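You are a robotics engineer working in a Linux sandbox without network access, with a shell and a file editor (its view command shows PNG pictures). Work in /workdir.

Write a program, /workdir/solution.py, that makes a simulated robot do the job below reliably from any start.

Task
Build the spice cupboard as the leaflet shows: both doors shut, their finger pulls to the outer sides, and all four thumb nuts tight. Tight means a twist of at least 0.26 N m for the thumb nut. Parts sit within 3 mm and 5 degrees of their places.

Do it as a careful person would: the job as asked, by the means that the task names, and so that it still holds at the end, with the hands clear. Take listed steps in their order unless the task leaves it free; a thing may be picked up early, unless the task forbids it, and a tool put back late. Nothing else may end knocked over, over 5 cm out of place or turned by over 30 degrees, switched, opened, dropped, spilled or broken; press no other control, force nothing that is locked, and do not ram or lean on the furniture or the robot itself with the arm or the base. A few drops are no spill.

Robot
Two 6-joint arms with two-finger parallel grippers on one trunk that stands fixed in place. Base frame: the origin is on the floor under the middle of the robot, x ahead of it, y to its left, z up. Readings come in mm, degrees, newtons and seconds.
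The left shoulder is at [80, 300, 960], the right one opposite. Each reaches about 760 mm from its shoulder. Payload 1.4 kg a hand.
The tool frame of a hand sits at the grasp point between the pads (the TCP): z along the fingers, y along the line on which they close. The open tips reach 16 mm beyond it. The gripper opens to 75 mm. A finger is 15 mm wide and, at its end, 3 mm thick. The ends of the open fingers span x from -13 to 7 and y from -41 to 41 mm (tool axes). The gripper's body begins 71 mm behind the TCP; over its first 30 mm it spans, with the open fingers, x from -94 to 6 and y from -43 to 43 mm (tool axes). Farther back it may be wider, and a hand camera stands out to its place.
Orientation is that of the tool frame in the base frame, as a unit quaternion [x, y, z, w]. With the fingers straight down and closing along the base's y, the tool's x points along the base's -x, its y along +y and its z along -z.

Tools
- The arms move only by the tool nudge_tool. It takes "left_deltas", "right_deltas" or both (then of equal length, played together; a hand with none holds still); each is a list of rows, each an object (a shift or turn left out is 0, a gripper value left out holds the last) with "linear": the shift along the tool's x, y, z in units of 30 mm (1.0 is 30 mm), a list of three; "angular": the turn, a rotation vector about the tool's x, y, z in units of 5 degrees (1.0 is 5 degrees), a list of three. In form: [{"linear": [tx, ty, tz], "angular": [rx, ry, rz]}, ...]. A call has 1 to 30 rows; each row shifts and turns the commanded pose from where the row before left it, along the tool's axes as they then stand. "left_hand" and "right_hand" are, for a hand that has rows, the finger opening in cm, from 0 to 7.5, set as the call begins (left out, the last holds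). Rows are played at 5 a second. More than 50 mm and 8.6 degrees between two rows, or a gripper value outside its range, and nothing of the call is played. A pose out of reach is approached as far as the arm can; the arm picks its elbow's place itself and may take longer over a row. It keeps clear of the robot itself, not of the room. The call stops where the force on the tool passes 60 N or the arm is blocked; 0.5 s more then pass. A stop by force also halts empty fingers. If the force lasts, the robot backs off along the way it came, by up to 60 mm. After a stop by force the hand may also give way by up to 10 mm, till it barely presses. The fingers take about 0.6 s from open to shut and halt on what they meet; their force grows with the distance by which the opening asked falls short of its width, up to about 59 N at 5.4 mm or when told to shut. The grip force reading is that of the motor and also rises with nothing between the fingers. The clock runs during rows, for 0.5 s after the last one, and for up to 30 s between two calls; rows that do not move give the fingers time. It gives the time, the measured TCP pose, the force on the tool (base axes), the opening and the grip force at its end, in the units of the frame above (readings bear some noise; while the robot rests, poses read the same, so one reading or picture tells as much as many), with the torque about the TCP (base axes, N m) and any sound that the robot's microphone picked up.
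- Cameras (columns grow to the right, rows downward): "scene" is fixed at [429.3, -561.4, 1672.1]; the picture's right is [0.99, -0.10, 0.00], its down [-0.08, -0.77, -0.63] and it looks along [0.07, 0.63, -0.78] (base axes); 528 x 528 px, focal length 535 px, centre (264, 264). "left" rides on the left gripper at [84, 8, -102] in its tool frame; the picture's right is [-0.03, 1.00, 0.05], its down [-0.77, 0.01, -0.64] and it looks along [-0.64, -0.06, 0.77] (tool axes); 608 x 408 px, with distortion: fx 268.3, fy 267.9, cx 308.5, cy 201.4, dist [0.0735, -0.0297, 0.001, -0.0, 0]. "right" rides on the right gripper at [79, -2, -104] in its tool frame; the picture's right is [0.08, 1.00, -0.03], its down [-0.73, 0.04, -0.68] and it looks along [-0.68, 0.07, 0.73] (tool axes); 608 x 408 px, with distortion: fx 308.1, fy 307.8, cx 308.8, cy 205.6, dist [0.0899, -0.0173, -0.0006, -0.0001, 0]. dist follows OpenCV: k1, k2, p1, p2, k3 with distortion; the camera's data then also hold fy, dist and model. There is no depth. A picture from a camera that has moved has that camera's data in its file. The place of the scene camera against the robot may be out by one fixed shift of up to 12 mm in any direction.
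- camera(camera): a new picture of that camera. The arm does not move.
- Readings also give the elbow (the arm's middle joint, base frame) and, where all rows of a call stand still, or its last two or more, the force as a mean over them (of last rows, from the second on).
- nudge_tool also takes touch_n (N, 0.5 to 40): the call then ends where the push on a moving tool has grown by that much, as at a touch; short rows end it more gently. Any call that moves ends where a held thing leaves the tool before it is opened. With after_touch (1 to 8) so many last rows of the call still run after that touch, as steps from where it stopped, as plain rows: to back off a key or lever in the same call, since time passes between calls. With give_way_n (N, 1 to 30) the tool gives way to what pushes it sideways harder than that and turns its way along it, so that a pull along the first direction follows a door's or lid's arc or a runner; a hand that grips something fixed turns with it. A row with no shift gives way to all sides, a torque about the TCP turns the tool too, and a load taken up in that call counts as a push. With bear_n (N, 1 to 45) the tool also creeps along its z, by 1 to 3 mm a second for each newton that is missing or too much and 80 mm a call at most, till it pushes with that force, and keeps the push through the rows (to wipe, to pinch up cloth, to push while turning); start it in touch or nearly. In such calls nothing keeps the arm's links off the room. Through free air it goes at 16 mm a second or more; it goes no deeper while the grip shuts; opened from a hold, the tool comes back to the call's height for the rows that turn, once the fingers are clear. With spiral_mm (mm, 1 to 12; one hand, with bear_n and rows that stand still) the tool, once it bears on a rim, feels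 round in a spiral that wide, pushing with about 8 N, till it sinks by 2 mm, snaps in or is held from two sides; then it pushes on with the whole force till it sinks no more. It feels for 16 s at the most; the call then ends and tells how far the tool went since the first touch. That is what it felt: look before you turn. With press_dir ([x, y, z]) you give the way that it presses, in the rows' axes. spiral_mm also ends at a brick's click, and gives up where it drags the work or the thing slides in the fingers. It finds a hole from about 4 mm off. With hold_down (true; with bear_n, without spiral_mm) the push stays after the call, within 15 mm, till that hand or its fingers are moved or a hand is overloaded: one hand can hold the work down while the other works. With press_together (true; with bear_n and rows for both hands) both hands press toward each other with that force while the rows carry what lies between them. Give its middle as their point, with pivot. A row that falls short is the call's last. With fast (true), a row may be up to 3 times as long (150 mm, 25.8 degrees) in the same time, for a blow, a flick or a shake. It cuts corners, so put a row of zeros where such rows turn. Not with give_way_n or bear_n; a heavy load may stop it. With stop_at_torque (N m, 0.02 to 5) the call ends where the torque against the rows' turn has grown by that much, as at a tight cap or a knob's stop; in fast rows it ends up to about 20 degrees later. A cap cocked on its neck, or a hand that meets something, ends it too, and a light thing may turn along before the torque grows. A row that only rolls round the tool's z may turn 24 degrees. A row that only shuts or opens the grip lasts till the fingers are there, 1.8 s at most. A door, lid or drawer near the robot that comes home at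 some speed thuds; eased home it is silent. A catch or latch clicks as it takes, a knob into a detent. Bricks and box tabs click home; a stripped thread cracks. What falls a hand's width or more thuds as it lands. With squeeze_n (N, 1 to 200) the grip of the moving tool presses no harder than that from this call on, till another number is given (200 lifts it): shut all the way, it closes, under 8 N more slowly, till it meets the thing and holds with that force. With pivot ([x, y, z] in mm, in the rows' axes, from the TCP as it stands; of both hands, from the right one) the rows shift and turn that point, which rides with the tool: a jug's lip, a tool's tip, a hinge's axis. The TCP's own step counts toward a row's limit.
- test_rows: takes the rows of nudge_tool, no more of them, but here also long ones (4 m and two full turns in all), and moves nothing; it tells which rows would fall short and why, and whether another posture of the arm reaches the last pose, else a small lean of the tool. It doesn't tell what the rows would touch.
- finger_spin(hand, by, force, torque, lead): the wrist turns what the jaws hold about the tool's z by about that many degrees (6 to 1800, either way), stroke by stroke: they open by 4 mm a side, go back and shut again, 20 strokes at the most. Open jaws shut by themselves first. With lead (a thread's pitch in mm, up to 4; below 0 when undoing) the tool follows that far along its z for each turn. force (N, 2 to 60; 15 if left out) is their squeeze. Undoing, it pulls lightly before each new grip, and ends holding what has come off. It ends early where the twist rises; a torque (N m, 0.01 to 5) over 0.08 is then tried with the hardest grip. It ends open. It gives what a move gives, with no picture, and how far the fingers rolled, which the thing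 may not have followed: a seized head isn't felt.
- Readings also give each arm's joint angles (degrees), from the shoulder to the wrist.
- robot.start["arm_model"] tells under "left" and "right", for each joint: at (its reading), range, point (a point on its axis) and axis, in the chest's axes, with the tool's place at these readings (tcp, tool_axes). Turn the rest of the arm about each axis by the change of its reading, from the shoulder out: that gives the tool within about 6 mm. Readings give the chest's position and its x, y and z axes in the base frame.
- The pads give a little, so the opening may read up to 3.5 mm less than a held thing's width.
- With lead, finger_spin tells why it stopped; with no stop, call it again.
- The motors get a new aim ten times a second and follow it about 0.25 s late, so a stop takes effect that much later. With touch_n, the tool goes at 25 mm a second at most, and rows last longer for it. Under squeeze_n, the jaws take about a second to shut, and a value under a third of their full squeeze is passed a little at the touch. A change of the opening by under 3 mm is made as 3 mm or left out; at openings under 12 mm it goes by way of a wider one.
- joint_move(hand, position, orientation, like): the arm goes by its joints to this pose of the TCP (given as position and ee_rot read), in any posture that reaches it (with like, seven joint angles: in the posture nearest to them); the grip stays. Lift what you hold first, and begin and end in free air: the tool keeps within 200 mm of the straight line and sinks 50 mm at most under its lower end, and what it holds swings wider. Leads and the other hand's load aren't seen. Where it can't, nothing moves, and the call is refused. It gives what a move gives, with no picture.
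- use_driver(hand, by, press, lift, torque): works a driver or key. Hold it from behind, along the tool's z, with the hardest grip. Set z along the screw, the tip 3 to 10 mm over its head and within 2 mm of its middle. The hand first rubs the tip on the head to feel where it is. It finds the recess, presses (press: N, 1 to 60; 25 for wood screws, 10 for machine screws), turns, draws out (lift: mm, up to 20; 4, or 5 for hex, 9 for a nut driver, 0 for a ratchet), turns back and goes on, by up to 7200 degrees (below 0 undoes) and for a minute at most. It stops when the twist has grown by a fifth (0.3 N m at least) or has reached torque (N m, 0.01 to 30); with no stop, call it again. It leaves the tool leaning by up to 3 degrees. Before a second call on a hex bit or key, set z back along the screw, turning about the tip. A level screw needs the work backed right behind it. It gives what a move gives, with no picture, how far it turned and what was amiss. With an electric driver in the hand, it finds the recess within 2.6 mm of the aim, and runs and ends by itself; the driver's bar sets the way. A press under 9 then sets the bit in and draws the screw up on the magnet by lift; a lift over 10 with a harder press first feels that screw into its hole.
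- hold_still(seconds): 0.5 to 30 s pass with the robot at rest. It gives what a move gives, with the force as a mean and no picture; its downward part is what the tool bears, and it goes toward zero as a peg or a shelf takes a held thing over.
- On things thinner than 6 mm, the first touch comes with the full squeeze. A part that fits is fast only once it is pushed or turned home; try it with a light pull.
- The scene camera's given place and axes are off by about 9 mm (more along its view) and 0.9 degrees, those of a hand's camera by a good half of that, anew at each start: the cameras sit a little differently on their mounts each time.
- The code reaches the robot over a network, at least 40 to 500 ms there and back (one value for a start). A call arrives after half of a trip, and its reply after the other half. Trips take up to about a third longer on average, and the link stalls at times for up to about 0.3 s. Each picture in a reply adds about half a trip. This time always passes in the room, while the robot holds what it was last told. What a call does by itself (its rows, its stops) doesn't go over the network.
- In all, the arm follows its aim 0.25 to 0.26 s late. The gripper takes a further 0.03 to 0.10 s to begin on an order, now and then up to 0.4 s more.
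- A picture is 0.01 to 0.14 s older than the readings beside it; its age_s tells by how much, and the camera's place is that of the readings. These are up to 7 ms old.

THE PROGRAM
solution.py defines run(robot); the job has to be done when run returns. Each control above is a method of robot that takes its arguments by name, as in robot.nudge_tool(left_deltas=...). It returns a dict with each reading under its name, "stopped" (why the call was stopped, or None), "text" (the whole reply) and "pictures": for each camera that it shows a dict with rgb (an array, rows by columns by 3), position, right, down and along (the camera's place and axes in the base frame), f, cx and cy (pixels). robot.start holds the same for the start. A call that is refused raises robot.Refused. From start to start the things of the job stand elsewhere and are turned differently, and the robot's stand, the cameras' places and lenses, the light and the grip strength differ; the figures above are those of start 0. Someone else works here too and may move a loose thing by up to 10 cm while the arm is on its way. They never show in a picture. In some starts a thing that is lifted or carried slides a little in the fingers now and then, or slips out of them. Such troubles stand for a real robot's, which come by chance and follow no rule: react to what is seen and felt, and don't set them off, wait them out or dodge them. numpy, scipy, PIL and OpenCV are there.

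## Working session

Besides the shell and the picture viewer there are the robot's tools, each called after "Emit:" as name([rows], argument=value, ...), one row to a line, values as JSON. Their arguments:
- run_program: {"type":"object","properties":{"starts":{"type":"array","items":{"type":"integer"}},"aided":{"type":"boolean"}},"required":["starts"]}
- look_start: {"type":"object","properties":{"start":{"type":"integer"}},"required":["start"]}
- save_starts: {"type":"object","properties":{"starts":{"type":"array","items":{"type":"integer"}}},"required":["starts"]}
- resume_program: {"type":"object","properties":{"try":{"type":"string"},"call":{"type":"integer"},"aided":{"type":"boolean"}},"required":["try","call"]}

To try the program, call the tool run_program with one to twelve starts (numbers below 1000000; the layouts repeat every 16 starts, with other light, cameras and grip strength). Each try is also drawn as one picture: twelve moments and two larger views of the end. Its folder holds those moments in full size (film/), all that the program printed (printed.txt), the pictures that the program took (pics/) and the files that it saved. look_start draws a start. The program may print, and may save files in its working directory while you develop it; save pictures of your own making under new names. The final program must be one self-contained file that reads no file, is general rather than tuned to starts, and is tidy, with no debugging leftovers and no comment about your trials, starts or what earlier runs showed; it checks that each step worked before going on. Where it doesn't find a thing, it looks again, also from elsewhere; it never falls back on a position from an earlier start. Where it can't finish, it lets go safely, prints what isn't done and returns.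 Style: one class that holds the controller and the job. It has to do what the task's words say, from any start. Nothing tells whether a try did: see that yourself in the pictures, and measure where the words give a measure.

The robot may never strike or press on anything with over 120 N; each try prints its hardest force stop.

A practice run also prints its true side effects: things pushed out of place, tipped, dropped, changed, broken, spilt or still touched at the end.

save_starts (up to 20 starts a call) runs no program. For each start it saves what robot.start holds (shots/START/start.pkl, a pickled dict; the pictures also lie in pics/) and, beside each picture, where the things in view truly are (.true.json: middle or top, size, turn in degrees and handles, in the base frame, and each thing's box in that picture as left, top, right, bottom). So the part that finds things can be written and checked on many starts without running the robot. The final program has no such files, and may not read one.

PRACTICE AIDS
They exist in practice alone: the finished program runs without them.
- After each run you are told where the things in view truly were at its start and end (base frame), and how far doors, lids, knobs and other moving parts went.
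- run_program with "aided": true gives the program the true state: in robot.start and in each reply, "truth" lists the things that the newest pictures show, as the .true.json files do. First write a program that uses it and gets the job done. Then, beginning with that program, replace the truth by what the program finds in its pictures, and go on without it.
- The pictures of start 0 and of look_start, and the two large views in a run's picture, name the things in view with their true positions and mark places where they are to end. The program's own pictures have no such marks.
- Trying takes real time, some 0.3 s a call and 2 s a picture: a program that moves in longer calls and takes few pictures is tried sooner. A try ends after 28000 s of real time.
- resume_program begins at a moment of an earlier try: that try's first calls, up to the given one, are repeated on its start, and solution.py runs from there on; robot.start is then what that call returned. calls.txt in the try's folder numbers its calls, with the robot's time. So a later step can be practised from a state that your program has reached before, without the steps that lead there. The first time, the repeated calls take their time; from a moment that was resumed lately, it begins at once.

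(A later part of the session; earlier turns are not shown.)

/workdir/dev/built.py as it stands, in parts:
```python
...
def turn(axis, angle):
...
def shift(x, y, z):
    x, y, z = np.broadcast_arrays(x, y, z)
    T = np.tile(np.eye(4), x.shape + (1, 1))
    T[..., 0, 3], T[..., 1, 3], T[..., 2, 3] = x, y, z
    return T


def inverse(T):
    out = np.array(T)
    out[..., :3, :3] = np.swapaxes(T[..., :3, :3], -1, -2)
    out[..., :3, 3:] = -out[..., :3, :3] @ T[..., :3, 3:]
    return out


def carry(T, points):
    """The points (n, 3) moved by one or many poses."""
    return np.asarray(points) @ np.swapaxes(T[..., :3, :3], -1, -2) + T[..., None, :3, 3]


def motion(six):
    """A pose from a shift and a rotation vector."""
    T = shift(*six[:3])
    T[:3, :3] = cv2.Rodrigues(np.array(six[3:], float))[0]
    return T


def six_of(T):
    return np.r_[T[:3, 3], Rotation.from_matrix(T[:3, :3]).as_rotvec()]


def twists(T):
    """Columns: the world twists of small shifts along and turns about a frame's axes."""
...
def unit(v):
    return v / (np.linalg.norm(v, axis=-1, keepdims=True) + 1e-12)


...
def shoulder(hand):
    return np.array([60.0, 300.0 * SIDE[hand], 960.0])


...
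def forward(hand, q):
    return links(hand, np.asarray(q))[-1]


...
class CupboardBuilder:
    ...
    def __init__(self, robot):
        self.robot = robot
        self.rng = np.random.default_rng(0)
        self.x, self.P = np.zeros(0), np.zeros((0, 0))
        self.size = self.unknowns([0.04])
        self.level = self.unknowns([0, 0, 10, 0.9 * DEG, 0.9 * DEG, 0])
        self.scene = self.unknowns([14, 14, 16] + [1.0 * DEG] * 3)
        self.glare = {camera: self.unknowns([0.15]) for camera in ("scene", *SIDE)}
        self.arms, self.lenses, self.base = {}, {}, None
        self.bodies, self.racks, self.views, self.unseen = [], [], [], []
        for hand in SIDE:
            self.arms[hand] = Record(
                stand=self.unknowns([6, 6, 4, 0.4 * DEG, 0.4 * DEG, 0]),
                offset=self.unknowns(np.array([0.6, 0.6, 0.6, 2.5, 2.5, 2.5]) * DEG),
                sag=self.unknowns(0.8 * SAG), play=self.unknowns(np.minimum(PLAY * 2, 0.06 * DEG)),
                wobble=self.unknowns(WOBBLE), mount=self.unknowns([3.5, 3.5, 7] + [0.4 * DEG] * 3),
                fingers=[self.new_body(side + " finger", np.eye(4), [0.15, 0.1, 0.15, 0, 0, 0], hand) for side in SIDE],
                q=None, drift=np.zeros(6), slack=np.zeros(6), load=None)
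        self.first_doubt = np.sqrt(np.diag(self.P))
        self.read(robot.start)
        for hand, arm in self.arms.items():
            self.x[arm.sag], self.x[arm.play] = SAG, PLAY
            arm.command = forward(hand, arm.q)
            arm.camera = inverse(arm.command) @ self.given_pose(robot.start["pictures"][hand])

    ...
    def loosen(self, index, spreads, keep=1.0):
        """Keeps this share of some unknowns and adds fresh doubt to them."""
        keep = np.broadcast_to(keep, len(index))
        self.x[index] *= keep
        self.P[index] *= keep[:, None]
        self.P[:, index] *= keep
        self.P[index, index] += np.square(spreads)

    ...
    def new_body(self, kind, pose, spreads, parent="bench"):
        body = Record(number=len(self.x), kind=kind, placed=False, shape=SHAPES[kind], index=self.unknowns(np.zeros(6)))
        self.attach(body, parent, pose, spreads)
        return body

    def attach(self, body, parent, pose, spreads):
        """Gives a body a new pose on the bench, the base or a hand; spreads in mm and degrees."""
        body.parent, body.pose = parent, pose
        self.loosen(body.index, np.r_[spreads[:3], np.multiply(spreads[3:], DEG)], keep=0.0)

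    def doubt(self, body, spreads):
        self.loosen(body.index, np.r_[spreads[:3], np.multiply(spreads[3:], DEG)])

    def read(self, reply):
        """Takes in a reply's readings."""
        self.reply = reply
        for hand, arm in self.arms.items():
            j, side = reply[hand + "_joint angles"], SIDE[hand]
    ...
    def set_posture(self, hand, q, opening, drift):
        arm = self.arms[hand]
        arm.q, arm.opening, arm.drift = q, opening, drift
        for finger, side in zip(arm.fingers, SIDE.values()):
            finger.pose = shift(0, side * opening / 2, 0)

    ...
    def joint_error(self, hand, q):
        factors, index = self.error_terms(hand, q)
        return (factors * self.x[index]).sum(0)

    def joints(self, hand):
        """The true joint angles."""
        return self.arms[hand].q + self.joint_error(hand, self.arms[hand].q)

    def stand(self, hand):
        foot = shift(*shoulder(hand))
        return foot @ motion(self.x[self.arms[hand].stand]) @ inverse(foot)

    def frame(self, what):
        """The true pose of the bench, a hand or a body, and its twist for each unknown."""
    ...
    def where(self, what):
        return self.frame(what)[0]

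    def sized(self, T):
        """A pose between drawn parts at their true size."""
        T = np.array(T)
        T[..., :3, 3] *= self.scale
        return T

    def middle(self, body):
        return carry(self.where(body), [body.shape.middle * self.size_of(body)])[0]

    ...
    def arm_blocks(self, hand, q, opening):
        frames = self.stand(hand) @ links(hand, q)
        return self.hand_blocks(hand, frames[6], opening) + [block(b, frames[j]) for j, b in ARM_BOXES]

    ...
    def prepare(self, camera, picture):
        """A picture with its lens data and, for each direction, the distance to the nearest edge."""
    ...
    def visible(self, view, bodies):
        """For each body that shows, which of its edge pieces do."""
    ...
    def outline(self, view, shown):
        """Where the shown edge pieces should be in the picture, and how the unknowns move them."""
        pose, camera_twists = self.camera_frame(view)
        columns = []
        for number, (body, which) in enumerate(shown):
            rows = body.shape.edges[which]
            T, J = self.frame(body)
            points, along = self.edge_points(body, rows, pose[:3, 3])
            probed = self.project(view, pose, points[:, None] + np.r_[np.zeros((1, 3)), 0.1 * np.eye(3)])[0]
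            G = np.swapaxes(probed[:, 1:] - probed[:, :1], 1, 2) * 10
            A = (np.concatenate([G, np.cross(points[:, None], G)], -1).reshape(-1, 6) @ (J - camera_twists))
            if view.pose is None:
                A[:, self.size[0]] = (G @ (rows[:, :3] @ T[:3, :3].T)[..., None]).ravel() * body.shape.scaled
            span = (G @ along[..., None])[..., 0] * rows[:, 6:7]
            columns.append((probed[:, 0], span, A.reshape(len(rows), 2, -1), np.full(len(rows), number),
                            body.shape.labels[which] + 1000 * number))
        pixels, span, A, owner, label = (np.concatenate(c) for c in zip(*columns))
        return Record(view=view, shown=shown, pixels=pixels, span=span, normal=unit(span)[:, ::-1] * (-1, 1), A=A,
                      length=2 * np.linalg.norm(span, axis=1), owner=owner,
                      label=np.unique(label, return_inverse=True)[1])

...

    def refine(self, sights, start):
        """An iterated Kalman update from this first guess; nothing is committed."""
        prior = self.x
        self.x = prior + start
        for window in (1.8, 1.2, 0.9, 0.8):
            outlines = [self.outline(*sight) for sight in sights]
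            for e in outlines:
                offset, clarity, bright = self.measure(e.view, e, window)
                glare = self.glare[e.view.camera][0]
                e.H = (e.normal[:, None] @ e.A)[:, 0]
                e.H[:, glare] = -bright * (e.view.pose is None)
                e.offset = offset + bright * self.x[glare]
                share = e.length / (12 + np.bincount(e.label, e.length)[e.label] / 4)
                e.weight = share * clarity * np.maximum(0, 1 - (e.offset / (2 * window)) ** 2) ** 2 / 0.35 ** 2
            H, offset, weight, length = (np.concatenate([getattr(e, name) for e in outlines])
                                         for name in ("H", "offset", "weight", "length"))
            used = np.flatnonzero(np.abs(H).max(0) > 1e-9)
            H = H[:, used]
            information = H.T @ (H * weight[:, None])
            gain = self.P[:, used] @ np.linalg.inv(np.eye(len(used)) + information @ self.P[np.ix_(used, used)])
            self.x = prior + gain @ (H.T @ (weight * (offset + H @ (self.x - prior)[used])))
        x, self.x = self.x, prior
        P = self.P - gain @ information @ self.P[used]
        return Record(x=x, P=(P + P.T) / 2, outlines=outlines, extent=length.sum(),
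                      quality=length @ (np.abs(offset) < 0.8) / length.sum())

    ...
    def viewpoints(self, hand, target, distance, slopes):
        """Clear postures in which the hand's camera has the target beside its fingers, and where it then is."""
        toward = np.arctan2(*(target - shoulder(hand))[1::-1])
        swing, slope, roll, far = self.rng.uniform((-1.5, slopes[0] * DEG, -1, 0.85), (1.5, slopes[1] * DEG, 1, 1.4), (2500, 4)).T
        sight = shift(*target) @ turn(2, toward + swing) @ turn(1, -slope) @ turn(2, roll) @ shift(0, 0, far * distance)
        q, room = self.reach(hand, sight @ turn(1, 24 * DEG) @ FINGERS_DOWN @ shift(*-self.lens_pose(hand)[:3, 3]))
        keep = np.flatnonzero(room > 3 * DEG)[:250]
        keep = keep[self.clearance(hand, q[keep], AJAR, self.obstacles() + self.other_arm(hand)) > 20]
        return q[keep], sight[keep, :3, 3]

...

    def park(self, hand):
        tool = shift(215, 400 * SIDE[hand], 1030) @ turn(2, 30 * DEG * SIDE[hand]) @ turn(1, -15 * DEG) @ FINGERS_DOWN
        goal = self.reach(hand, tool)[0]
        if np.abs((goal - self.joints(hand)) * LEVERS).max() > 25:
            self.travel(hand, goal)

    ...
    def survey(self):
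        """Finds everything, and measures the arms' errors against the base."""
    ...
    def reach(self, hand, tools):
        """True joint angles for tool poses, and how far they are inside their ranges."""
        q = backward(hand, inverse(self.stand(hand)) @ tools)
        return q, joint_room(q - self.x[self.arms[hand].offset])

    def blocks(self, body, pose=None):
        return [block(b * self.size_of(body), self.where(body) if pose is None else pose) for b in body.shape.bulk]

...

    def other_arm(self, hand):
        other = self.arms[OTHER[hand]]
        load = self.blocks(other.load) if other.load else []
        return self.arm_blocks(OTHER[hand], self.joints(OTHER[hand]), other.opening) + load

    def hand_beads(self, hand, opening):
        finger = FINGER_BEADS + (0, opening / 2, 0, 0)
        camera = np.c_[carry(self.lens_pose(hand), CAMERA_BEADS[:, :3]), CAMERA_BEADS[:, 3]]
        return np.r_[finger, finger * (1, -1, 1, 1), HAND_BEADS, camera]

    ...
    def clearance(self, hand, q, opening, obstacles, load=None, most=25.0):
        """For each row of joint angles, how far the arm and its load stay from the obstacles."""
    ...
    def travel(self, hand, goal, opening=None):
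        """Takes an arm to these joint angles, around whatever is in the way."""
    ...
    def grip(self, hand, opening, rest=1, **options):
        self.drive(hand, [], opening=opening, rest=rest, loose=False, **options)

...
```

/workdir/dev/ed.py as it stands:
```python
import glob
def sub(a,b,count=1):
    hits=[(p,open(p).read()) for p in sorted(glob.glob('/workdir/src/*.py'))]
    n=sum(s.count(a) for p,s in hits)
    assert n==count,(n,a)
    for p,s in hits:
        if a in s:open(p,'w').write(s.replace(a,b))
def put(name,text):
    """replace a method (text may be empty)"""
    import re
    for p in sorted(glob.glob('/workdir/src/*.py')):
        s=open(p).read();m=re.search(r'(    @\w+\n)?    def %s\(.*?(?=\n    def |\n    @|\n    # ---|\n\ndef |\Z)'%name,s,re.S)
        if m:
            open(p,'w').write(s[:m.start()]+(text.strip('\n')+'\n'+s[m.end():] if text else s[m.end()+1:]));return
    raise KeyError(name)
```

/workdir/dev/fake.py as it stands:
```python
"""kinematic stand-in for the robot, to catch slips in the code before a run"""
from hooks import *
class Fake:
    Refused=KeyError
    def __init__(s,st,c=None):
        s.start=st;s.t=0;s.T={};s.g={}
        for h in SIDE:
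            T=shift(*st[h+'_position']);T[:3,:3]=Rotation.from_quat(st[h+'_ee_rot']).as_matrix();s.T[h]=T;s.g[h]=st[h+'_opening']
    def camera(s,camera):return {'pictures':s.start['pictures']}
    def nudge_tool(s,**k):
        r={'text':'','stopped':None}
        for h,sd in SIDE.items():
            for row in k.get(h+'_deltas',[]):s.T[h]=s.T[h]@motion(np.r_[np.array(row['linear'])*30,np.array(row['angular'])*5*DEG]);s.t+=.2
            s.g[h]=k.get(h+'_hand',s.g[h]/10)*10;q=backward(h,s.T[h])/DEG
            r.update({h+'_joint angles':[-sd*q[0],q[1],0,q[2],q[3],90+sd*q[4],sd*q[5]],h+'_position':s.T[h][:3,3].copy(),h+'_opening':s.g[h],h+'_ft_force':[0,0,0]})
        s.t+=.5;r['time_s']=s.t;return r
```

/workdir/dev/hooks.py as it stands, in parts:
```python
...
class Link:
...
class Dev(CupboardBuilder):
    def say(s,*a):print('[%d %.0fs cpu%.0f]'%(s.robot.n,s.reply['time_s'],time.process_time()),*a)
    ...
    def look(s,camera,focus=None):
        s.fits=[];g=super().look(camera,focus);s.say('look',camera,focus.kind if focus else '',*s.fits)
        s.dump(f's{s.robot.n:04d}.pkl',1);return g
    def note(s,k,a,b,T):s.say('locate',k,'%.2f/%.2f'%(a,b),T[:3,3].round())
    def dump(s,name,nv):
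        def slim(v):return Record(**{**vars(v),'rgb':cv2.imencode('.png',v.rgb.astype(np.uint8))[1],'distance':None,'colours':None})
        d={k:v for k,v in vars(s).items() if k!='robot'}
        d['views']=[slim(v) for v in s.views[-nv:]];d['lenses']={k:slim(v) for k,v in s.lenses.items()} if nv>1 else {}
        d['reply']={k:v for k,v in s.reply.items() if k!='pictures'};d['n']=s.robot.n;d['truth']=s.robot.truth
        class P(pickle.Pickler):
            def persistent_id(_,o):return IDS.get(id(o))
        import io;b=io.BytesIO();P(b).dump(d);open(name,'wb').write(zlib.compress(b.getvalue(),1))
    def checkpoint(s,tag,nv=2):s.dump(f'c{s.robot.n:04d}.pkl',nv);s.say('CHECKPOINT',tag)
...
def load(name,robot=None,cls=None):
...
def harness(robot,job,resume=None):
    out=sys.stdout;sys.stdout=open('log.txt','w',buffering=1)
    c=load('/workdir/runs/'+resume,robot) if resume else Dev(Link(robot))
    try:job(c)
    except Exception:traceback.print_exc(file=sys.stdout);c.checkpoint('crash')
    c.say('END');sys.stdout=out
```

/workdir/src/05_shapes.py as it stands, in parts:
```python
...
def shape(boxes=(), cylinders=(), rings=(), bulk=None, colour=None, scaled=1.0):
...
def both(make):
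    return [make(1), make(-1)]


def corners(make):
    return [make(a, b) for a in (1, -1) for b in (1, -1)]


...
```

```bash
cd /workdir && cat > src/07_holds.py <<'E'


# ---------------------------------------------------------------- how parts are held and where they go

def span(limit, step):
    return np.arange(-limit, limit + 1, step)


def hold(edge, depth, width, offsets=(0,), tilts=span(50, 10), past=0.0):
    """Pinches over an edge that runs along y: at several offsets along it and tilts in its plane."""
    pinch = np.array([[0, 1, 0, 0], [1, 0, 0, 0], [0, 0, -1, 8.5 - past], [0, 0, 0, 1.0]])
    return [Record(edge=edge @ turn(2, side) @ shift(0, offset, 0), width=width, depth=depth,
                   corner=7.5 * (np.cos(tilt) + abs(np.sin(tilt))), tool=turn(0, tilt) @ pinch,
                   cost=(offset / 60) ** 2 + tilt ** 2)
            for side in (0, np.pi) for offset in offsets for tilt in np.multiply(tilts, DEG)]


HOLDS = {
    "post": [g for depth in (26, 50) for g in hold(shift(0, 0, POST), depth, 24, tilts=np.r_[-90:-20:10, 30:60:10], past=8.5)],
    "long plank": hold(shift(0, 0, PLANK), 24, 10, span(90, 30)),
    "short plank": hold(shift(0, 0, PLANK), 16, 10, span(24, 12)),
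    "track": hold(shift(0, 0, 12), 9.5, 16.6, span(80, 20)),
    "shelf": hold(shift(-35, 0, 26), 13, 5, span(80, 20)),
    "door": hold(shift(0, 0, DOOR), 22, 4, span(36, 18)),
    "top": hold(shift(-64.5, 0, 26), 13, 5, span(66, 22)),
    "rail": hold(shift(12.5, 0, 28), 20, 2, span(66, 22)),
    "nut": hold(shift(0, 0, NUT), 9.5, 25),
}
PICK_LEANS = {"track": 24, "rail": 36, "top": 30, "shelf": 18}
POST_TOP = POST - SEAT
# The height at which a part begins to engage, how far it may lean then, how far it may slide home
# by itself, and the points that have to be in place.
FITS = {
    "post": Record(entry=ROD_TOP, lean=0, slide=0, points=[(0, 0, 0), (0, 0, 25)]),
    "long plank": Record(entry=POST_TOP, lean=24, slide=POST_TOP - 4, points=both(lambda b: (0, 112 * b, 0))),
    "short plank": Record(entry=POST_TOP, lean=24, slide=POST_TOP - 4, points=both(lambda b: (0, 42 * b, 0))),
    "track": Record(entry=POST_TOP, lean=42, slide=0, points=both(lambda b: (0, 112 * b, 0))),
    "shelf": Record(entry=POST_TOP, lean=30, slide=0, points=both(lambda b: (0, 120 * b, 0))),
    "door": Record(entry=12, lean=6, slide=0, points=both(lambda b: (0, 58 * b, 0))),
    "top": Record(entry=ROD_TOP, lean=6, slide=20, points=corners(lambda a, b: (ROD_X * a, ROD_Y * b, 0))),
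    "rail": Record(entry=ROD_TOP, lean=24, slide=10, points=both(lambda b: (0, ROD_Y * b, 0))),
    "nut": Record(entry=ROD_TOP, lean=0, slide=0, points=[(0, 0, 0)]),
}


def walls(z):
    return [("long plank", shift(ROD_X, 0, z))] + both(lambda b: ("short plank", shift(0, -ROD_Y * b, z) @ turn(2, np.pi / 2)))


STEPS = (corners(lambda a, b: ("post", shift(ROD_X * a, ROD_Y * b, -SEAT)))
         + walls(0) + [("track", shift(-ROD_X, 0, 0)), ("shelf", shift(0, 0, PLANK))] + walls(PLANK + BOARD)
         + both(lambda b: ("door", shift(3.3 * b - ROD_X, 54 * b, 2) @ turn(2, np.pi * (b < 0))))
         + [("top", shift(0, 0, POST_TOP)), ("rail", shift(ROD_X + 0.5, 0, POST_TOP + BOARD))]
         + corners(lambda a, b: ("nut", shift(ROD_X * a, ROD_Y * b, POST_TOP + BOARD + 1 + a))))
E
cat > src/40_plan.py <<'E'

    # ------------------------------------------------------------ planning

    def grasps(self, part):
        """All ways to hold a part: pivots on the part, the tool as seen from each, and their costs."""
        holds, folds = HOLDS[part.kind], max(1, SYMMETRY.get(part.kind, 1) // 2)
        pivots = np.array([self.sized(g.edge @ shift(0, 0, -g.depth)) @ shift(0, 0, g.corner) for g in holds])
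        pivots = (turn(2, np.arange(folds) * np.pi / folds)[:, None] @ pivots).reshape(-1, 4, 4)
        rest = np.array([g.tool for g in holds] * folds)
        return Record(pivots=pivots, rest=rest, tools=pivots @ rest, cost=np.array([g.cost for g in holds] * folds),
                      width=holds[0].width * self.scale)

    def strain(self, hand, tools, opening, obstacles):
        """A cost for each row of tool poses that grows near joint limits and obstacles; infinite beyond."""
        q, room = self.reach(hand, tools)
        room = room.min(1)
        gap = np.where(room > 0, 5.0, -1.0)
        for k in range(tools.shape[1]):
            rows = np.flatnonzero(gap > 0)
            gap[rows] = np.minimum(gap[rows], self.clearance(hand, q[rows, k], opening, obstacles, most=5.0))
        return np.where(gap > 0, (1 - room / (12 * DEG)).clip(0) + 0.5 * (1 - gap / 5), np.inf)

    @staticmethod
    def leans(limit):
        return sorted(span(limit, 6) * DEG, key=abs)

    def picks(self, hand, part, grasps, wanted):
        """For each wanted grasp: the cost of taking the part with it, and how far the fingers must lean."""
        cost, leans = np.full(len(wanted), np.inf), np.zeros(len(wanted))
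        for lean in self.leans(PICK_LEANS.get(part.kind, 0)):
            rows = np.flatnonzero(wanted & (cost > abs(lean) * 8))
            tools = self.where(part) @ grasps.pivots[rows] @ turn(1, lean) @ grasps.rest[rows]
            opening = grasps.width + 14 + 10 * abs(lean)
            tools = shift(0, 0, opening / 2 * abs(np.sin(lean))) @ tools
            way = np.stack([tools, tools @ shift(0, 0, -20), tools @ shift(0, 0, -45), shift(0, 0, 26) @ tools], 1)
            new = self.strain(hand, way, opening, self.obstacles()) + abs(lean) * 8
            better = new < cost[rows]
            cost[rows[better]], leans[rows[better]] = new[better], lean
        return cost, leans

    def raised(self, part, place, height, lean=0.0):
        """The part's pose so far over its place, leaning about the edge that is then the lowest."""
        edge = self.sized(shift(part.shape.bounds[int(lean > 0), 0], 0, 0))
        centred = shift(-edge[0, 3] * (1 - np.cos(lean)) * (part.kind != "shelf"), 0, height)
        return self.where(self.base) @ self.sized(place) @ centred @ edge @ turn(1, lean) @ inverse(edge)

    def placings(self, hand, part, place, grasps):
        """For each grasp: the cost of fitting the part with it, the lean, and the height of letting go."""
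        fit = FITS[part.kind]
        entry = (fit.entry - place[2, 3]) * self.scale
        heights = np.r_[entry + 8, np.linspace(entry - 4, 0, 2 + int(entry / 14))]
        cost, leans, ends = np.full(len(grasps.cost), np.inf), np.zeros(len(grasps.cost)), np.zeros(len(grasps.cost))
        obstacles = self.obstacles(part)
        loose = self.gap(self.hand_beads(hand, grasps.width + 14), grasps.tools, self.blocks(part, np.eye(4)), 5.0) > 0
        for lean in self.leans(fit.lean):
            rows, worst = np.flatnonzero(loose & (cost > abs(lean) * 6)), np.zeros(len(cost))
            for height in heights[:2 if lean and "plank" in part.kind else None]:
                tools = self.raised(part, place, height, lean) @ grasps.tools[rows, None]
                worst[rows] = np.maximum(worst[rows], self.strain(hand, tools, grasps.width + 7, obstacles))
                rows = rows[worst[rows] < np.inf]
                if height < entry and height <= fit.slide * self.scale + 0.5:
                    new = worst[rows] + abs(lean) * 6 + height / 30
                    better = new < cost[rows]
                    cost[rows[better]], leans[rows[better]], ends[rows[better]] = new[better], lean, height
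        return cost, leans, ends

    def plan(self, parts, place):
        """The cheapest way to get one of these parts to its place."""
        grasps, options = self.grasps(parts[0]), []
        for hand in SIDE:
            placing, leans, ends = self.placings(hand, parts[0], place, grasps)
            for part in parts:
                picking, slants = self.picks(hand, part, grasps, placing < np.inf)
                total = picking + placing + grasps.cost - self.middle(part)[1] * SIDE[hand] / 1000
                k = total.argmin()
                options.append(Record(cost=total[k], hand=hand, part=part, grasps=grasps, k=k, slant=slants[k],
                                      lean=leans[k], end=ends[k]))
        return min(options, key=lambda o: o.cost)
E
cat > t24.py <<'E'
"""planner feasibility over all layouts, from true positions"""
import sys;sys.path.insert(0,'dev')
from hooks import *
def world(n):
    f=f'v/w{n}.pkl'
    if os.path.exists(f):return load(f)
    st,D=survey(n);c=Dev(Link(Record(start=st,Refused=KeyError)));o=pickle.load(open(f'v/cal{n}.pkl','rb'))
    c.say=lambda *a:0
    c.base=c.new_body('base',o.bodies[0].pose,[1]*6);c.base.placed=True;c.bodies=[c.base];c.x=o.x.copy()
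    for i in [1,4,2,6,5,7,11,8,13,12,14,9,0]:
        d=D[i];c.read(d['r']);v=c.prepare(d['cam'],d['pic']);c.views.append(v);c.lenses[v.camera]=v
    c.look=c.park=c.look_over=lambda *a:0;c.find_base=lambda:'left';c.survey()
    for k in('look','park','look_over','find_base','say'):vars(c).pop(k)
    c.dump(f,2);return c
if __name__=='__main__':
  for n in map(int,sys.argv[1:]):
    c=world(n);out=[];t=time.time()
    for kind,place in STEPS:
        parts=[b for b in c.bodies if b.kind==kind and not b.placed]
        if not parts:out.append(kind[:2]+':?');continue
        p=c.plan(parts,place)
        if p.cost<np.inf:out.append('%s:%s%.0f'%(kind[:3],p.hand[0],p.cost)+(' s%.0f'%(p.slant/DEG) if p.slant else '')+(' L%.0f'%(p.lean/DEG) if p.lean else '')+(' d%.0f'%p.end if p.end else ''))
        else:
            g=p.grasps;out.append(kind[:3].upper()+':X('+''.join(h[0] for h in SIDE if any(np.isfinite(c.picks(h,b,g,g.cost>=0)[0]).any() for b in parts))+'>'+''.join(h[0] for h in SIDE if np.isfinite(c.placings(h,p.part,place,g)[0]).any())+')')
        p.part.placed=True;c.attach(p.part,c.base,c.sized(place),[.1]*6)
    print(n,'%.0fs'%(time.time()-t),'|'.join(out))
E
(python3 t24.py 0 1 2 3 4 5 6 7 > v/o1 2>&1 & python3 t24.py 8 9 10 11 12 13 14 15 > v/o2 2>&1; wait); cat v/o1 v/o2
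```

```text
0 3s pos:l1|POS:X(lr>)|pos:l2|pos:r1|lon:l7 L-18 d126|sho:l7 L18 d126|sho:l1 d38|tr:?|she:l1|lon:l5 L-18 d56|sho:l5 L24 d56|SHO:X(>l)|doo:l-0|DOO:X(l>l)|TOP:X(r>l)|RAI:X(l>l)|nut:l1|NUT:X(lr>)|nut:l1|nut:r1
1 4s POS:X(lr>)|pos:r1|pos:r1|pos:r0|lon:l6 L-12 d137|sho:l8 L24 d137|sho:l1 d37|TRA:X(l>lr)|she:l3 s-12|lon:l4 L-12 d61|SHO:X(l>lr)|sho:l0|doo:l-0|DOO:X(l>lr)|top:r5 s-30|rai:l6 s24 L-24|nut:l1|nut:r0|nut:r1|nut:r0
2 4s POS:X(lr>l)|POS:X(lr>l)|POS:X(lr>lr)|pos:r1|lon:l6 L-12 d127|sho:l7 L24 d127|sho:l2 d51|TRA:X(>)|she:l2 L-6|lon:l4 L-18 d57|SHO:X(l>lr)|SHO:X(>lr)|doo:l-0|DOO:X(l>lr)|top:r4 s-12 L-6|rai:l3 s-12 L-18|nut:l1|nut:r1|nut:l1|nut:r0
3 4s pos:l1|pos:l2|pos:l2|pos:r-0|lon:l5 L-6 d122|SHO:X(l>lr)|sho:l3 d73|TRA:X(>)|she:l1|lon:l3 L-6 d55|SHO:X(l>lr)|SHO:X(>lr)|doo:l-0|DOO:X(l>lr)|top:r0|rai:l5 s-18 L-18|nu:?|nu:?|nu:?|nu:?
4 3s POS:X(lr>l)|pos:r0|pos:r2|pos:r-0|lon:l7 L-24 d124|sho:r4 d74|sho:l2 d37|TRA:X(lr>)|she:r2 L-6|lon:l5 L-24 d55|SHO:X(l>lr)|SHO:X(>lr)|doo:l0|DOO:X(l>lr)|top:r1 s-6|rai:l6 s12 L-24|nu:?|nu:?|nu:?|nu:?
5 3s pos:l0|pos:l1|POS:X(lr>l)|pos:r1|lon:l0|SHO:X(l>lr)|SHO:X(l>l)|tr:?|she:l2 s-6|lon:l1|SHO:X(l>lr)|SHO:X(>l)|doo:l-0|doo:l2 L-6|top:l1|rai:l-0|nut:l1|nut:l1|nut:l1|nut:r1
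6 2s POS:X(lr>)|POS:X(lr>)|pos:l1|pos:r0|lon:l8 L-24 d136|sho:l8 L24 d136|sho:l1 d37|tr:?|she:l2 L-6|lon:l7 L-24 d61|sho:l5 L24 d61|sho:l6 L24 d61|doo:l-0|DOO:X(l>lr)|top:r4 s-18 L-6|rai:l9 s-30 L-24|nut:l1|nut:r1|nut:r1|nut:r1
7 3s POS:X(lr>)|pos:r1|POS:X(r>lr)|pos:r-0|lon:l9 L-24 d130|sho:l8 L24 d130|sho:l2 d52|tr:?|SHE:X(lr>lr)|LON:X(l>lr)|sho:l6 L24 d58|SHO:X(>lr)|doo:l1 L-6|DOO:X(l>lr)|top:r0|RAI:X(>r)|nut:l2|nut:r1|nut:r1|nut:r1
8 4s POS:X(lr>lr)|pos:r1|pos:r1|pos:r0|lon:l6 L-18 d123|sho:l4 d74|sho:l1 d25|TRA:X(l>l)|she:l1|lon:l4 L-18 d55|sho:l1|SHO:X(>lr)|doo:l-0|doo:l1|TOP:X(>lr)|rai:l8 s36 L-24|nu:?|nu:?|nu:?|nu:?
9 5s pos:l1|pos:r1|pos:l1|pos:r-0|lon:l1 d24|SHO:X(l>lr)|sho:l6 L12 d122|TRA:X(l>)|she:l0|lon:l3 L-6 d54|SHO:X(l>lr)|SHO:X(>lr)|doo:l-0|DOO:X(l>lr)|TOP:X(r>lr)|rai:l2 s-12|nut:l1|nut:r1|nut:r1|nut:r1
10 4s POS:X(lr>)|POS:X(lr>)|pos:l2|pos:r0|lon:l7 L-18 d138|sho:r4 d75|sho:l1 d25|TRA:X(>lr)|she:r1|lon:l4 L-18 d62|sho:l5 L24 d62|sho:l0|doo:l-0|DOO:X(l>lr)|TOP:X(r>lr)|RAI:X(l>lr)|nut:l1|nut:r0|nut:r1|nut:r0
11 4s POS:X(lr>)|pos:l2|pos:l1|pos:r1|lon:l5 L-12 d139|sho:l2 d50|sho:l1 d38|TRA:X(>l)|she:l0|lon:l4 L-18 d62|SHO:X(l>lr)|sho:l3 L6 d62|doo:l-1|doo:l1|top:r2 L-6|rai:l4 s24 L-12|nut:l1|nut:l1|nut:l1|nut:r1
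12 5s pos:l1|pos:l1|POS:X(lr>lr)|pos:r0|lon:l1 d13|SHO:X(l>lr)|SHO:X(l>lr)|TRA:X(l>)|she:l0|lon:l1 d11|SHO:X(l>lr)|SHO:X(>lr)|doo:l-1|DOO:X(l>lr)|top:l7 s-30|rai:l-0|nut:l1|nut:r1|nut:l1|nut:r1
13 2s pos:l1|pos:r0|pos:l1|pos:r-0|lon:l2 d37|SHO:X(l>lr)|sho:l7 L24 d125|tr:?|she:r2|lon:l0|SHO:X(l>lr)|SHO:X(>lr)|doo:l-0|DOO:X(l>lr)|top:r0|rai:l1 s6|nu:?|nu:?|nu:?|nu:?
14 3s pos:l0|pos:l1|pos:l2|pos:r1|lon:l1|sho:l6 L18 d127|sho:l3 d76|tr:?|she:l0|lon:l1|SHO:X(l>lr)|SHO:X(>l)|doo:l-1|doo:l0|TOP:X(lr>l)|rai:l3 s12 L-6|nut:l1|nut:l1|nut:l1|nut:r1
15 4s POS:X(lr>l)|POS:X(lr>l)|pos:r2|pos:r0|lon:l3 d88|SHO:X(l>lr)|SHO:X(l>lr)|tra:l4 L-12|she:l1|lon:l1 d12|SHO:X(l>lr)|SHO:X(l>lr)|doo:l-0|DOO:X(l>lr)|TOP:X(>lr)|rai:l1|nut:l1|nut:r1|nut:r1|nut:r1
```

```bash
cd /workdir && python3 - <<'E'
import sys;sys.path.insert(0,'dev')
from ed import *
put('doubt','''
    def doubt(self, body, spreads):
        """Adds doubt to a body's pose; to a held body's along the axes of the tool."""
        held = isinstance(body.parent, str) and body.parent in SIDE
        M = twists(inverse(body.pose) if held else np.eye(4)) * np.r_[spreads[:3], np.multiply(spreads[3:], DEG)]
        self.P[np.ix_(body.index, body.index)] += M @ M.T
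''')
put('other_arm','''
    def other_arm(self, hand):
        """The other arm with its load, as it stands and as it is about to stand."""
        other = self.arms[OTHER[hand]]
        found = self.blocks(other.load) if other.load else []
        for q in [self.joints(OTHER[hand]), *other.ahead]:
            found += self.arm_blocks(OTHER[hand], q, other.opening)
        return found
''')
sub("load=None)\n        self.first","load=None, ahead=[])\n        self.first")
sub('''    def park(self, hand):''','''    def offset_terms(self, part, points):
        """How the unknowns move these points of a part against the base."""
        (T, J), base = self.frame(part), self.frame(self.base)[1]
        return np.concatenate([np.diag([1, 1, 0.5]) @ twists(shift(*-p))[:3] @ (J - base) for p in carry(T, points)])

    def watch(self, hand, part, points):
        """Brings a hand's camera to where it tells most about these points of a part, and looks."""
        terms, now = self.offset_terms(part, points), self.postures()[hand]
        spots = carry(self.where(part), points)
        postures = np.concatenate([self.viewpoints(hand, spot, distance, (20, 95))[0][:12]
                                   for spot, distance in ((spots.mean(0), 230), (spots[0], 210), (spots[-1], 210), (spots.mean(0), 330))])

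        def doubt_left(q):
            self.set_posture(hand, q - self.joint_error(hand, q), AJAR, now[2])
            view = Record(**{**vars(self.lenses[hand]), "arms": self.postures()})
            shown = self.visible(view, [part] + [body for body in self.bodies if body.placed and body is not part])
            if not shown:
                return np.inf
            e = self.outline(view, shown)
            H = (e.normal[:, None] @ e.A)[:, 0]
            return np.sqrt(np.trace(terms @ self.narrowed(H, 2 * e.share)[1] @ terms.T) / len(points))

        efforts = np.linalg.norm((postures - self.joints(hand)) * LEVERS, axis=1)
        self.loosen(self.arms[hand].wobble, WOBBLE, keep=0.0)
        costs = [doubt_left(q) * (1 + effort / 2000) for q, effort in zip(postures, efforts)]
        self.set_posture(hand, *now)
        if not costs:
            return False
        self.travel(hand, postures[np.argmin(costs)], AJAR)
        return self.look(hand, part)

    def park(self, hand):''')
sub('''        return Record(view=view, shown=shown, pixels=pixels, span=span, normal=unit(span)[:, ::-1] * (-1, 1), A=A,
                      length=2 * np.linalg.norm(span, axis=1), owner=owner,
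                      label=np.unique(label, return_inverse=True)[1])''','''        length = 2 * np.linalg.norm(span, axis=1)
        return Record(view=view, pixels=pixels, span=span, normal=unit(span)[:, ::-1] * (-1, 1), A=A, length=length,
                      share=length / (12 + np.bincount(label, length)[label] / 4))''')
sub("""A.reshape(len(rows), 2, -1), np.full(len(rows), number),
                            body.shape.labels[which] + 1000 * number))""","""A.reshape(len(rows), 2, -1), body.shape.labels[which] + 1000 * number))""")
sub("pixels, span, A, owner, label =","pixels, span, A, label =")
sub("""                share = e.length / (12 + np.bincount(e.label, e.length)[e.label] / 4)
                e.weight = share *""","""                e.weight = e.share *""")
sub('''            used = np.flatnonzero(np.abs(H).max(0) > 1e-9)
            H = H[:, used]
            information = H.T @ (H * weight[:, None])
            gain = self.P[:, used] @ np.linalg.inv(np.eye(len(used)) + information @ self.P[np.ix_(used, used)])
            self.x = prior + gain @ (H.T @ (weight * (offset + H @ (self.x - prior)[used])))
        x, self.x = self.x, prior
        P = self.P - gain @ information @ self.P[used]
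        return Record(x=x, P=(P + P.T) / 2,''','''            gain, P = self.narrowed(H, weight)
            self.x = prior + gain(offset + H @ (self.x - prior))
        x, self.x = self.x, prior
        return Record(x=x, P=P,''')
sub('''    def refine(self''','''    def narrowed(self, H, weight):
        """The Kalman gain of these measurements, as a function, and the doubt that they leave."""
        used = np.flatnonzero(np.abs(H).max(0) > 1e-9)
        H = H[:, used]
        information = H.T @ (H * weight[:, None])
        K = self.P[:, used] @ np.linalg.inv(np.eye(len(used)) + information @ self.P[np.ix_(used, used)])
        P = self.P - K @ information @ self.P[used]
        return lambda offset: K @ (H.T @ (weight * offset)), (P + P.T) / 2

    def refine(self''')
sub("def span(limit, step)","def spread(limit, step)");
import re
for p in ('src/07_holds.py','src/40_plan.py'):
    s=open(p).read();open(p,'w').write(re.sub(r'\bspan\(','spread(',s))
E
cat > src/50_job.py <<'E'

    # ------------------------------------------------------------ handling

    def within_reach(self, hand, tool):
        """Joint angles for this pose, or for the nearest one toward the shoulder."""
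        back = unit((shoulder(hand) - carry(tool, [(-CRANK, 0, -HAND)])[0]) * (1, 1, 0))
        q, room = self.reach(hand, shift(*np.outer(back, np.arange(0, 150, 3))) @ tool)
        return q[np.argmax(np.minimum(room, 0))]

    def make_way(self, hand, tools):
        """Announces where a hand will go, and has the other arm leave if it is too near."""
        self.arms[hand].ahead = []
        ahead = np.array([self.within_reach(hand, tool) for tool in tools])
        if self.clearance(hand, ahead, 40, self.other_arm(hand), self.arms[hand].load).min() < 24:
            self.park(OTHER[hand])
        self.arms[hand].ahead = list(ahead)

    def pick(self, plan):
        hand, part, grasps, k = plan.hand, plan.part, plan.grasps, plan.k
        arm = self.arms[hand]
        opening = grasps.width + 14 + 10 * abs(plan.slant)

        def tool(back):
            pivot = self.where(part) @ grasps.pivots[k] @ turn(1, plan.slant)
            return shift(0, 0, opening / 2 * abs(np.sin(plan.slant))) @ pivot @ grasps.rest[k] @ shift(0, 0, -back)

        self.make_way(hand, [tool(60), tool(0)])
        self.travel(hand, self.within_reach(hand, tool(60)), opening)
        self.doubt(part, (1.5, 1.5, 0.5, 0.5, 0.5, 1))
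        if not self.look(hand, part):
            raise RuntimeError(f"the {part.kind} is not where it was")
        self.settle(hand, tool(45), within=1.5)
        self.look(hand, part)
        self.settle(hand, tool(0), within=0.8)
        self.look(hand, part)
        self.settle(hand, tool(0), within=0.8)
        off = six_of(inverse(self.where(hand)) @ tool(0)) * (1, 0, 1, 0, 1, 0)
        self.grip(hand, 0, rest=3)
        self.say('gripped', arm.opening, grasps.width, off)
        if not -4 < arm.opening - grasps.width < 3:
            raise RuntimeError(f"the {part.kind} is not in the fingers")
        self.attach(part, hand, motion(off) @ inverse(grasps.tools[k]), np.zeros(6))
        self.doubt(part, (1, 0.3, 1, 0.7, 1.5, 0.7))
        arm.load = part
        self.glide(hand, [shift(0, 0, 32) @ self.where(hand)])
        arm.ahead = []
        self.look(hand, part)

    def line_up(self, hand, part, goal, points):
        """Servoes a held part to a pose (a function, since it follows the base) under both hands' cameras."""
        for _ in range(4):
            self.settle(hand, goal(), part, points, within=0.35)
            self.look(hand, part)
            self.look(OTHER[hand], part)
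            if self.settle(hand, goal(), part, points, tries=0) < 0.5:
                break

    def fit(self, plan, place):
        hand, part = plan.hand, plan.part
        arm, fit = self.arms[hand], FITS[part.kind]
        entry, points = (fit.entry - place[2, 3]) * self.scale, np.multiply(fit.points, self.scale)

        def pose(height):
            return self.raised(part, place, height, plan.lean)

        def tool(height):
            return pose(height) @ inverse(self.where(part)) @ self.where(hand)

        above = entry + 25 if part.kind == "door" else (ROD_TOP - place[2, 3]) * self.scale + 22
        self.make_way(hand, [tool(above), tool(entry), tool((entry + plan.end) / 2), tool(plan.end), tool(plan.end) @ shift(0, 0, -60)])
        self.travel(hand, self.within_reach(hand, tool(above)))
        self.doubt(part, SLIP)
        self.look(hand, part)
        self.settle(hand, pose(entry + 8), part, points, within=1.5)
        for _ in range(2):
            self.watch(OTHER[hand], part, points)
        self.checkpoint('over')
        self.line_up(hand, part, lambda: pose(entry + 2.5), points)
        self.glide(hand, [tool(max(plan.end, entry - 12))], stride=3, loose=False)
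        self.report(hand, part, place)
        self.glide(hand, [tool(plan.end - 3 * (plan.end == 0))], stride=8, loose=False)
        self.report(hand, part, place)
        self.grip(hand, plan.grasps.width + 7, rest=3)
        arm.load, part.placed = None, True
        self.attach(part, self.base, self.sized(place), (0.4, 0.4, 2, 0.5, 0.5, 1))
        self.glide(hand, [self.where(hand) @ shift(0, 0, -55)])
        arm.ahead = []
        self.look(OTHER[hand], part)
        self.report(hand, part, place)
E
echo 'SLIP = (1.5, 0.1, 2, 0.2, 2.5, 0.2)' >> src/07_holds.py
python3 - <<'E'
s=open('/workdir/dev/hooks.py').read()
s=s.replace("    def dump(","""    def report(s,hand,part,place):
        s.say('REPORT',part.kind,six_of(inverse(s.where(s.base)@s.sized(place))@s.where(part))/[1,1,1,DEG,DEG,DEG],'F',s.reply[hand+'_ft_force'],'open',s.arms[hand].opening)
    def settle(s,hand,goal,what=None,points=((0,0,10),),within=.6,tries=5):
        s.trace=[];s.aim=(goal,what or hand,points);m=super().settle(hand,goal,what,points,within,tries);s.say('settle',*s.trace,'-> %.2f'%m);s.aim=None;return m
    def glide(s,*a,**k):
        if getattr(s,'aim',None):g,w,p=s.aim;s.trace.append((carry(s.where(w),p)-carry(g,p)).mean(0).round(1))
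        return super().glide(*a,**k)
    def watch(s,hand,part,points):
        def sd():T=s.offset_terms(part,points);return np.sqrt(np.diag(T@s.P@T.T))[:3]
        def at():return carry(inverse(s.where(s.base))@s.where(part),points)
        a,p=sd(),at();g=super().watch(hand,part,points);s.say('watch',a,sd(),'moved',*(at()-p)[:2]);return g
    def dump(""",1)
open('/workdir/dev/hooks.py','w').write(s)
E
cat > solution.py <<'E'
import sys;sys.path.insert(0,'/workdir/dev')
from hooks import *
def job(c):
    c.survey();c.checkpoint('survey',24)
    for kind,place in STEPS[:5]:
        p=c.plan([b for b in c.bodies if b.kind==kind and not b.placed],place)
        c.say('PLAN',kind,p.hand,p.cost,p.k,p.slant,p.lean,p.end);c.job=(p,place)
        c.pick(p);c.fit(p,place);c.checkpoint('done')
def run(robot):harness(robot,job)
E
cd v/tmp && python3 -c "
import sys;sys.path.insert(0,'/workdir/dev');sys.path.insert(0,'/workdir')
from fake import *
import solution
st,D=survey(14);F=Fake(st);c=load('/workdir/v/w14.pkl',F);c.read(st)
for h in SIDE:c.arms[h].command=forward(h,c.arms[h].q);c.arms[h].ahead=[]
c.survey=c.dump=lambda *a:0;c.look=lambda *a:True
g=c.grip;c.grip=lambda h,o,**k:g(h,o or c.job[0].grasps.width,**k)
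solution.job(c)
" 2>&1 | tail -20
```

```text
[143 218s cpu7] settle [-5.4  3.5 10.8] -> 1.31
[144 220s cpu7] settle [-6.3 12.4 43. ] -> 0.15
[144 220s cpu7] settle -> 0.15
[145 221s cpu7] gripped 9.76357815820288 9.76357815820288 [ 0.12 -0.    0.09 -0.    0.   -0.  ]
[148 228s cpu7] settle [-36.5  -3.3  37.8] -> 1.14
[149 230s cpu8] watch [2.1  3.36 3.64] [2.1  3.36 3.64] moved [0. 0. 0.] [0. 0. 0.]
[150 232s cpu8] watch [2.1  3.36 3.64] [2.1  3.36 3.64] moved [0. 0. 0.] [0. 0. 0.]
[150 232s cpu8] CHECKPOINT over
[155 236s cpu8] settle [ 1.2 -0.1  5.6] [-1.  -0.1  1.7] [ 1.1  0.1 -1.5] [-1.  -0.1  1.7] [ 1.1  0.1 -1.5] -> 1.40
[155 236s cpu8] settle -> 1.40
[160 241s cpu8] settle [-1.  -0.1  1.7] [ 1.1  0.1 -1.5] [-1.  -0.1  1.7] [ 1.1  0.1 -1.5] [-1.  -0.1  1.7] -> 1.43
[160 241s cpu8] settle -> 1.43
[165 245s cpu8] settle [ 1.1  0.1 -1.5] [-1.  -0.1  1.7] [ 1.1  0.1 -1.5] [-1.  -0.1  1.7] [ 1.1  0.1 -1.5] -> 1.40
[165 245s cpu8] settle -> 1.40
[170 250s cpu8] settle [-1.  -0.1  1.7] [ 1.1  0.1 -1.5] [-1.  -0.1  1.7] [ 1.1  0.1 -1.5] [-1.  -0.1  1.7] -> 1.43
[170 250s cpu8] settle -> 1.43
[171 252s cpu8] REPORT long plank [ -0.98   0.22 120.57  -0.01  -0.06   0.  ] F [0, 0, 0] open 9.76357815820288
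[172 256s cpu8] REPORT long plank [-2.25  0.87 -4.56  0.06  0.33  0.01] F [0, 0, 0] open 9.76357815820288
[174 260s cpu8] REPORT long plank [0. 0. 0. 0. 0. 0.] F [0, 0, 0] open 16.763578158202883
[174 260s cpu8] CHECKPOINT done
```

Emit:
run_program(starts=[62,61], aided=true)

```text
start 62: the program ran to its end; ended at 403 s after 286 calls; force stops 0; side effects: the hand isn't clear of sc post1; picture: runs/012_start62/film.png
truly, at the start (base frame, mm): double track middle [445.0, 610.0, 743.0], turned -77.0 degrees; short plank middle [242.0, 521.0, 773.0], turned -153.0 degrees; short plank middle [261.0, 484.0, 773.0], turned 26.0 degrees; short plank middle [279.0, 447.0, 773.0], turned -153.0 degrees; notched shelf middle [315.0, 158.0, 749.0], turned 109.0 degrees; short plank middle [298.0, 411.0, 773.0], turned -153.0 degrees; long plank middle [369.0, 504.0, 773.0], turned 121.0 degrees; long plank middle [406.0, 526.0, 773.0], turned 121.0 degrees; cabinet top middle [679.0, -56.0, 764.0], turned -164.0 degrees; sliding door middle [204.0, 597.0, 806.0], turned 27.0 degrees; sliding door middle [222.0, 560.0, 806.0], turned 27.0 degrees; corner post middle [467.0, -25.0, 810.0], turned 98.0 degrees; hanging rail middle [578.0, 625.0, 750.0], turned 79.0 degrees; corner post middle [475.0, -82.0, 810.0], turned 98.0 degrees; corner post middle [483.0, -138.0, 810.0], turned 98.0 degrees; corner post middle [491.0, -194.0, 810.0], turned 98.0 degrees
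truly, at the end (base frame, mm): double track middle [445.0, 610.0, 743.0], turned -77.0 degrees; short plank middle [242.0, 521.0, 773.0], turned -153.0 degrees; short plank middle [261.0, 484.0, 773.0], turned 26.0 degrees; short plank middle [279.0, 447.0, 773.0], turned -153.0 degrees; notched shelf middle [315.0, 158.0, 749.0], turned 109.0 degrees; short plank middle [298.0, 411.0, 773.0], turned -153.0 degrees; long plank middle [369.0, 504.0, 773.0], turned 121.0 degrees; long plank middle [543.0, 269.0, 793.0], turned 105.0 degrees; cabinet top middle [679.0, -56.0, 764.0], turned -164.0 degrees; sliding door middle [204.0, 597.0, 806.0], turned 27.0 degrees; sliding door middle [222.0, 560.0, 806.0], turned 27.0 degrees; corner post middle [513.0, 382.0, 827.0], turned 102.0 degrees; hanging rail middle [578.0, 625.0, 750.0], turned 79.0 degrees; corner post middle [572.0, 155.0, 827.0], turned 104.0 degrees; corner post middle [419.0, 358.0, 827.0], turned 105.0 degrees; corner post middle [478.0, 146.0, 830.0], turned 105.0 degrees

start 61: the program ran to its end; ended at 386 s after 296 calls; force stops 0; side effects: sc back2 is still touched; sc base is still touched; picture: runs/012_start61/film.png
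truly, at the start (base frame, mm): double track middle [520.0, 395.0, 738.0], turned -86.0 degrees; short plank middle [251.0, 387.0, 768.0], turned -166.0 degrees; short plank middle [260.0, 348.0, 768.0], turned -166.0 degrees; short plank middle [269.0, 309.0, 768.0], turned -166.0 degrees; notched shelf middle [304.0, -39.0, 745.0], turned 109.0 degrees; short plank middle [279.0, 269.0, 768.0], turned -166.0 degrees; long plank middle [393.0, 342.0, 768.0], turned 110.0 degrees; long plank middle [433.0, 356.0, 768.0], turned 110.0 degrees; cabinet top middle [690.0, -284.0, 762.0], turned -122.0 degrees; sliding door middle [231.0, 469.0, 800.0], turned 14.0 degrees; sliding door middle [240.0, 429.0, 800.0], turned 14.0 degrees; corner post middle [419.0, -202.0, 804.0], turned 7.0 degrees; hanging rail middle [668.0, 434.0, 746.0], turned 68.0 degrees; corner post middle [427.0, -257.0, 804.0], turned 98.0 degrees; corner post middle [435.0, -312.0, 804.0], turned -174.0 degrees; corner post middle [444.0, -367.0, 804.0], turned 98.0 degrees
truly, at the end (base frame, mm): double track middle [520.0, 395.0, 738.0], turned -86.0 degrees; short plank middle [251.0, 387.0, 768.0], turned -166.0 degrees; short plank middle [260.0, 348.0, 768.0], turned -166.0 degrees; short plank middle [269.0, 309.0, 768.0], turned -166.0 degrees; notched shelf middle [304.0, -39.0, 745.0], turned 109.0 degrees; short plank middle [279.0, 269.0, 768.0], turned -166.0 degrees; long plank middle [393.0, 342.0, 768.0], turned 110.0 degrees; long plank middle [479.0, 68.0, 809.0], turned 111.0 degrees; cabinet top middle [690.0, -284.0, 762.0], turned -122.0 degrees; sliding door middle [231.0, 469.0, 800.0], turned 14.0 degrees; sliding door middle [240.0, 429.0, 800.0], turned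 14.0 degrees; corner post middle [525.0, 176.0, 826.0], turned 0.0 degrees; hanging rail middle [668.0, 434.0, 746.0], turned 68.0 degrees; corner post middle [446.0, 158.0, 782.0], turned 119.0 degrees; corner post middle [506.0, -54.0, 830.0], turned -175.0 degrees; corner post middle [622.0, 16.0, 744.0], turned -148.0 degrees
```

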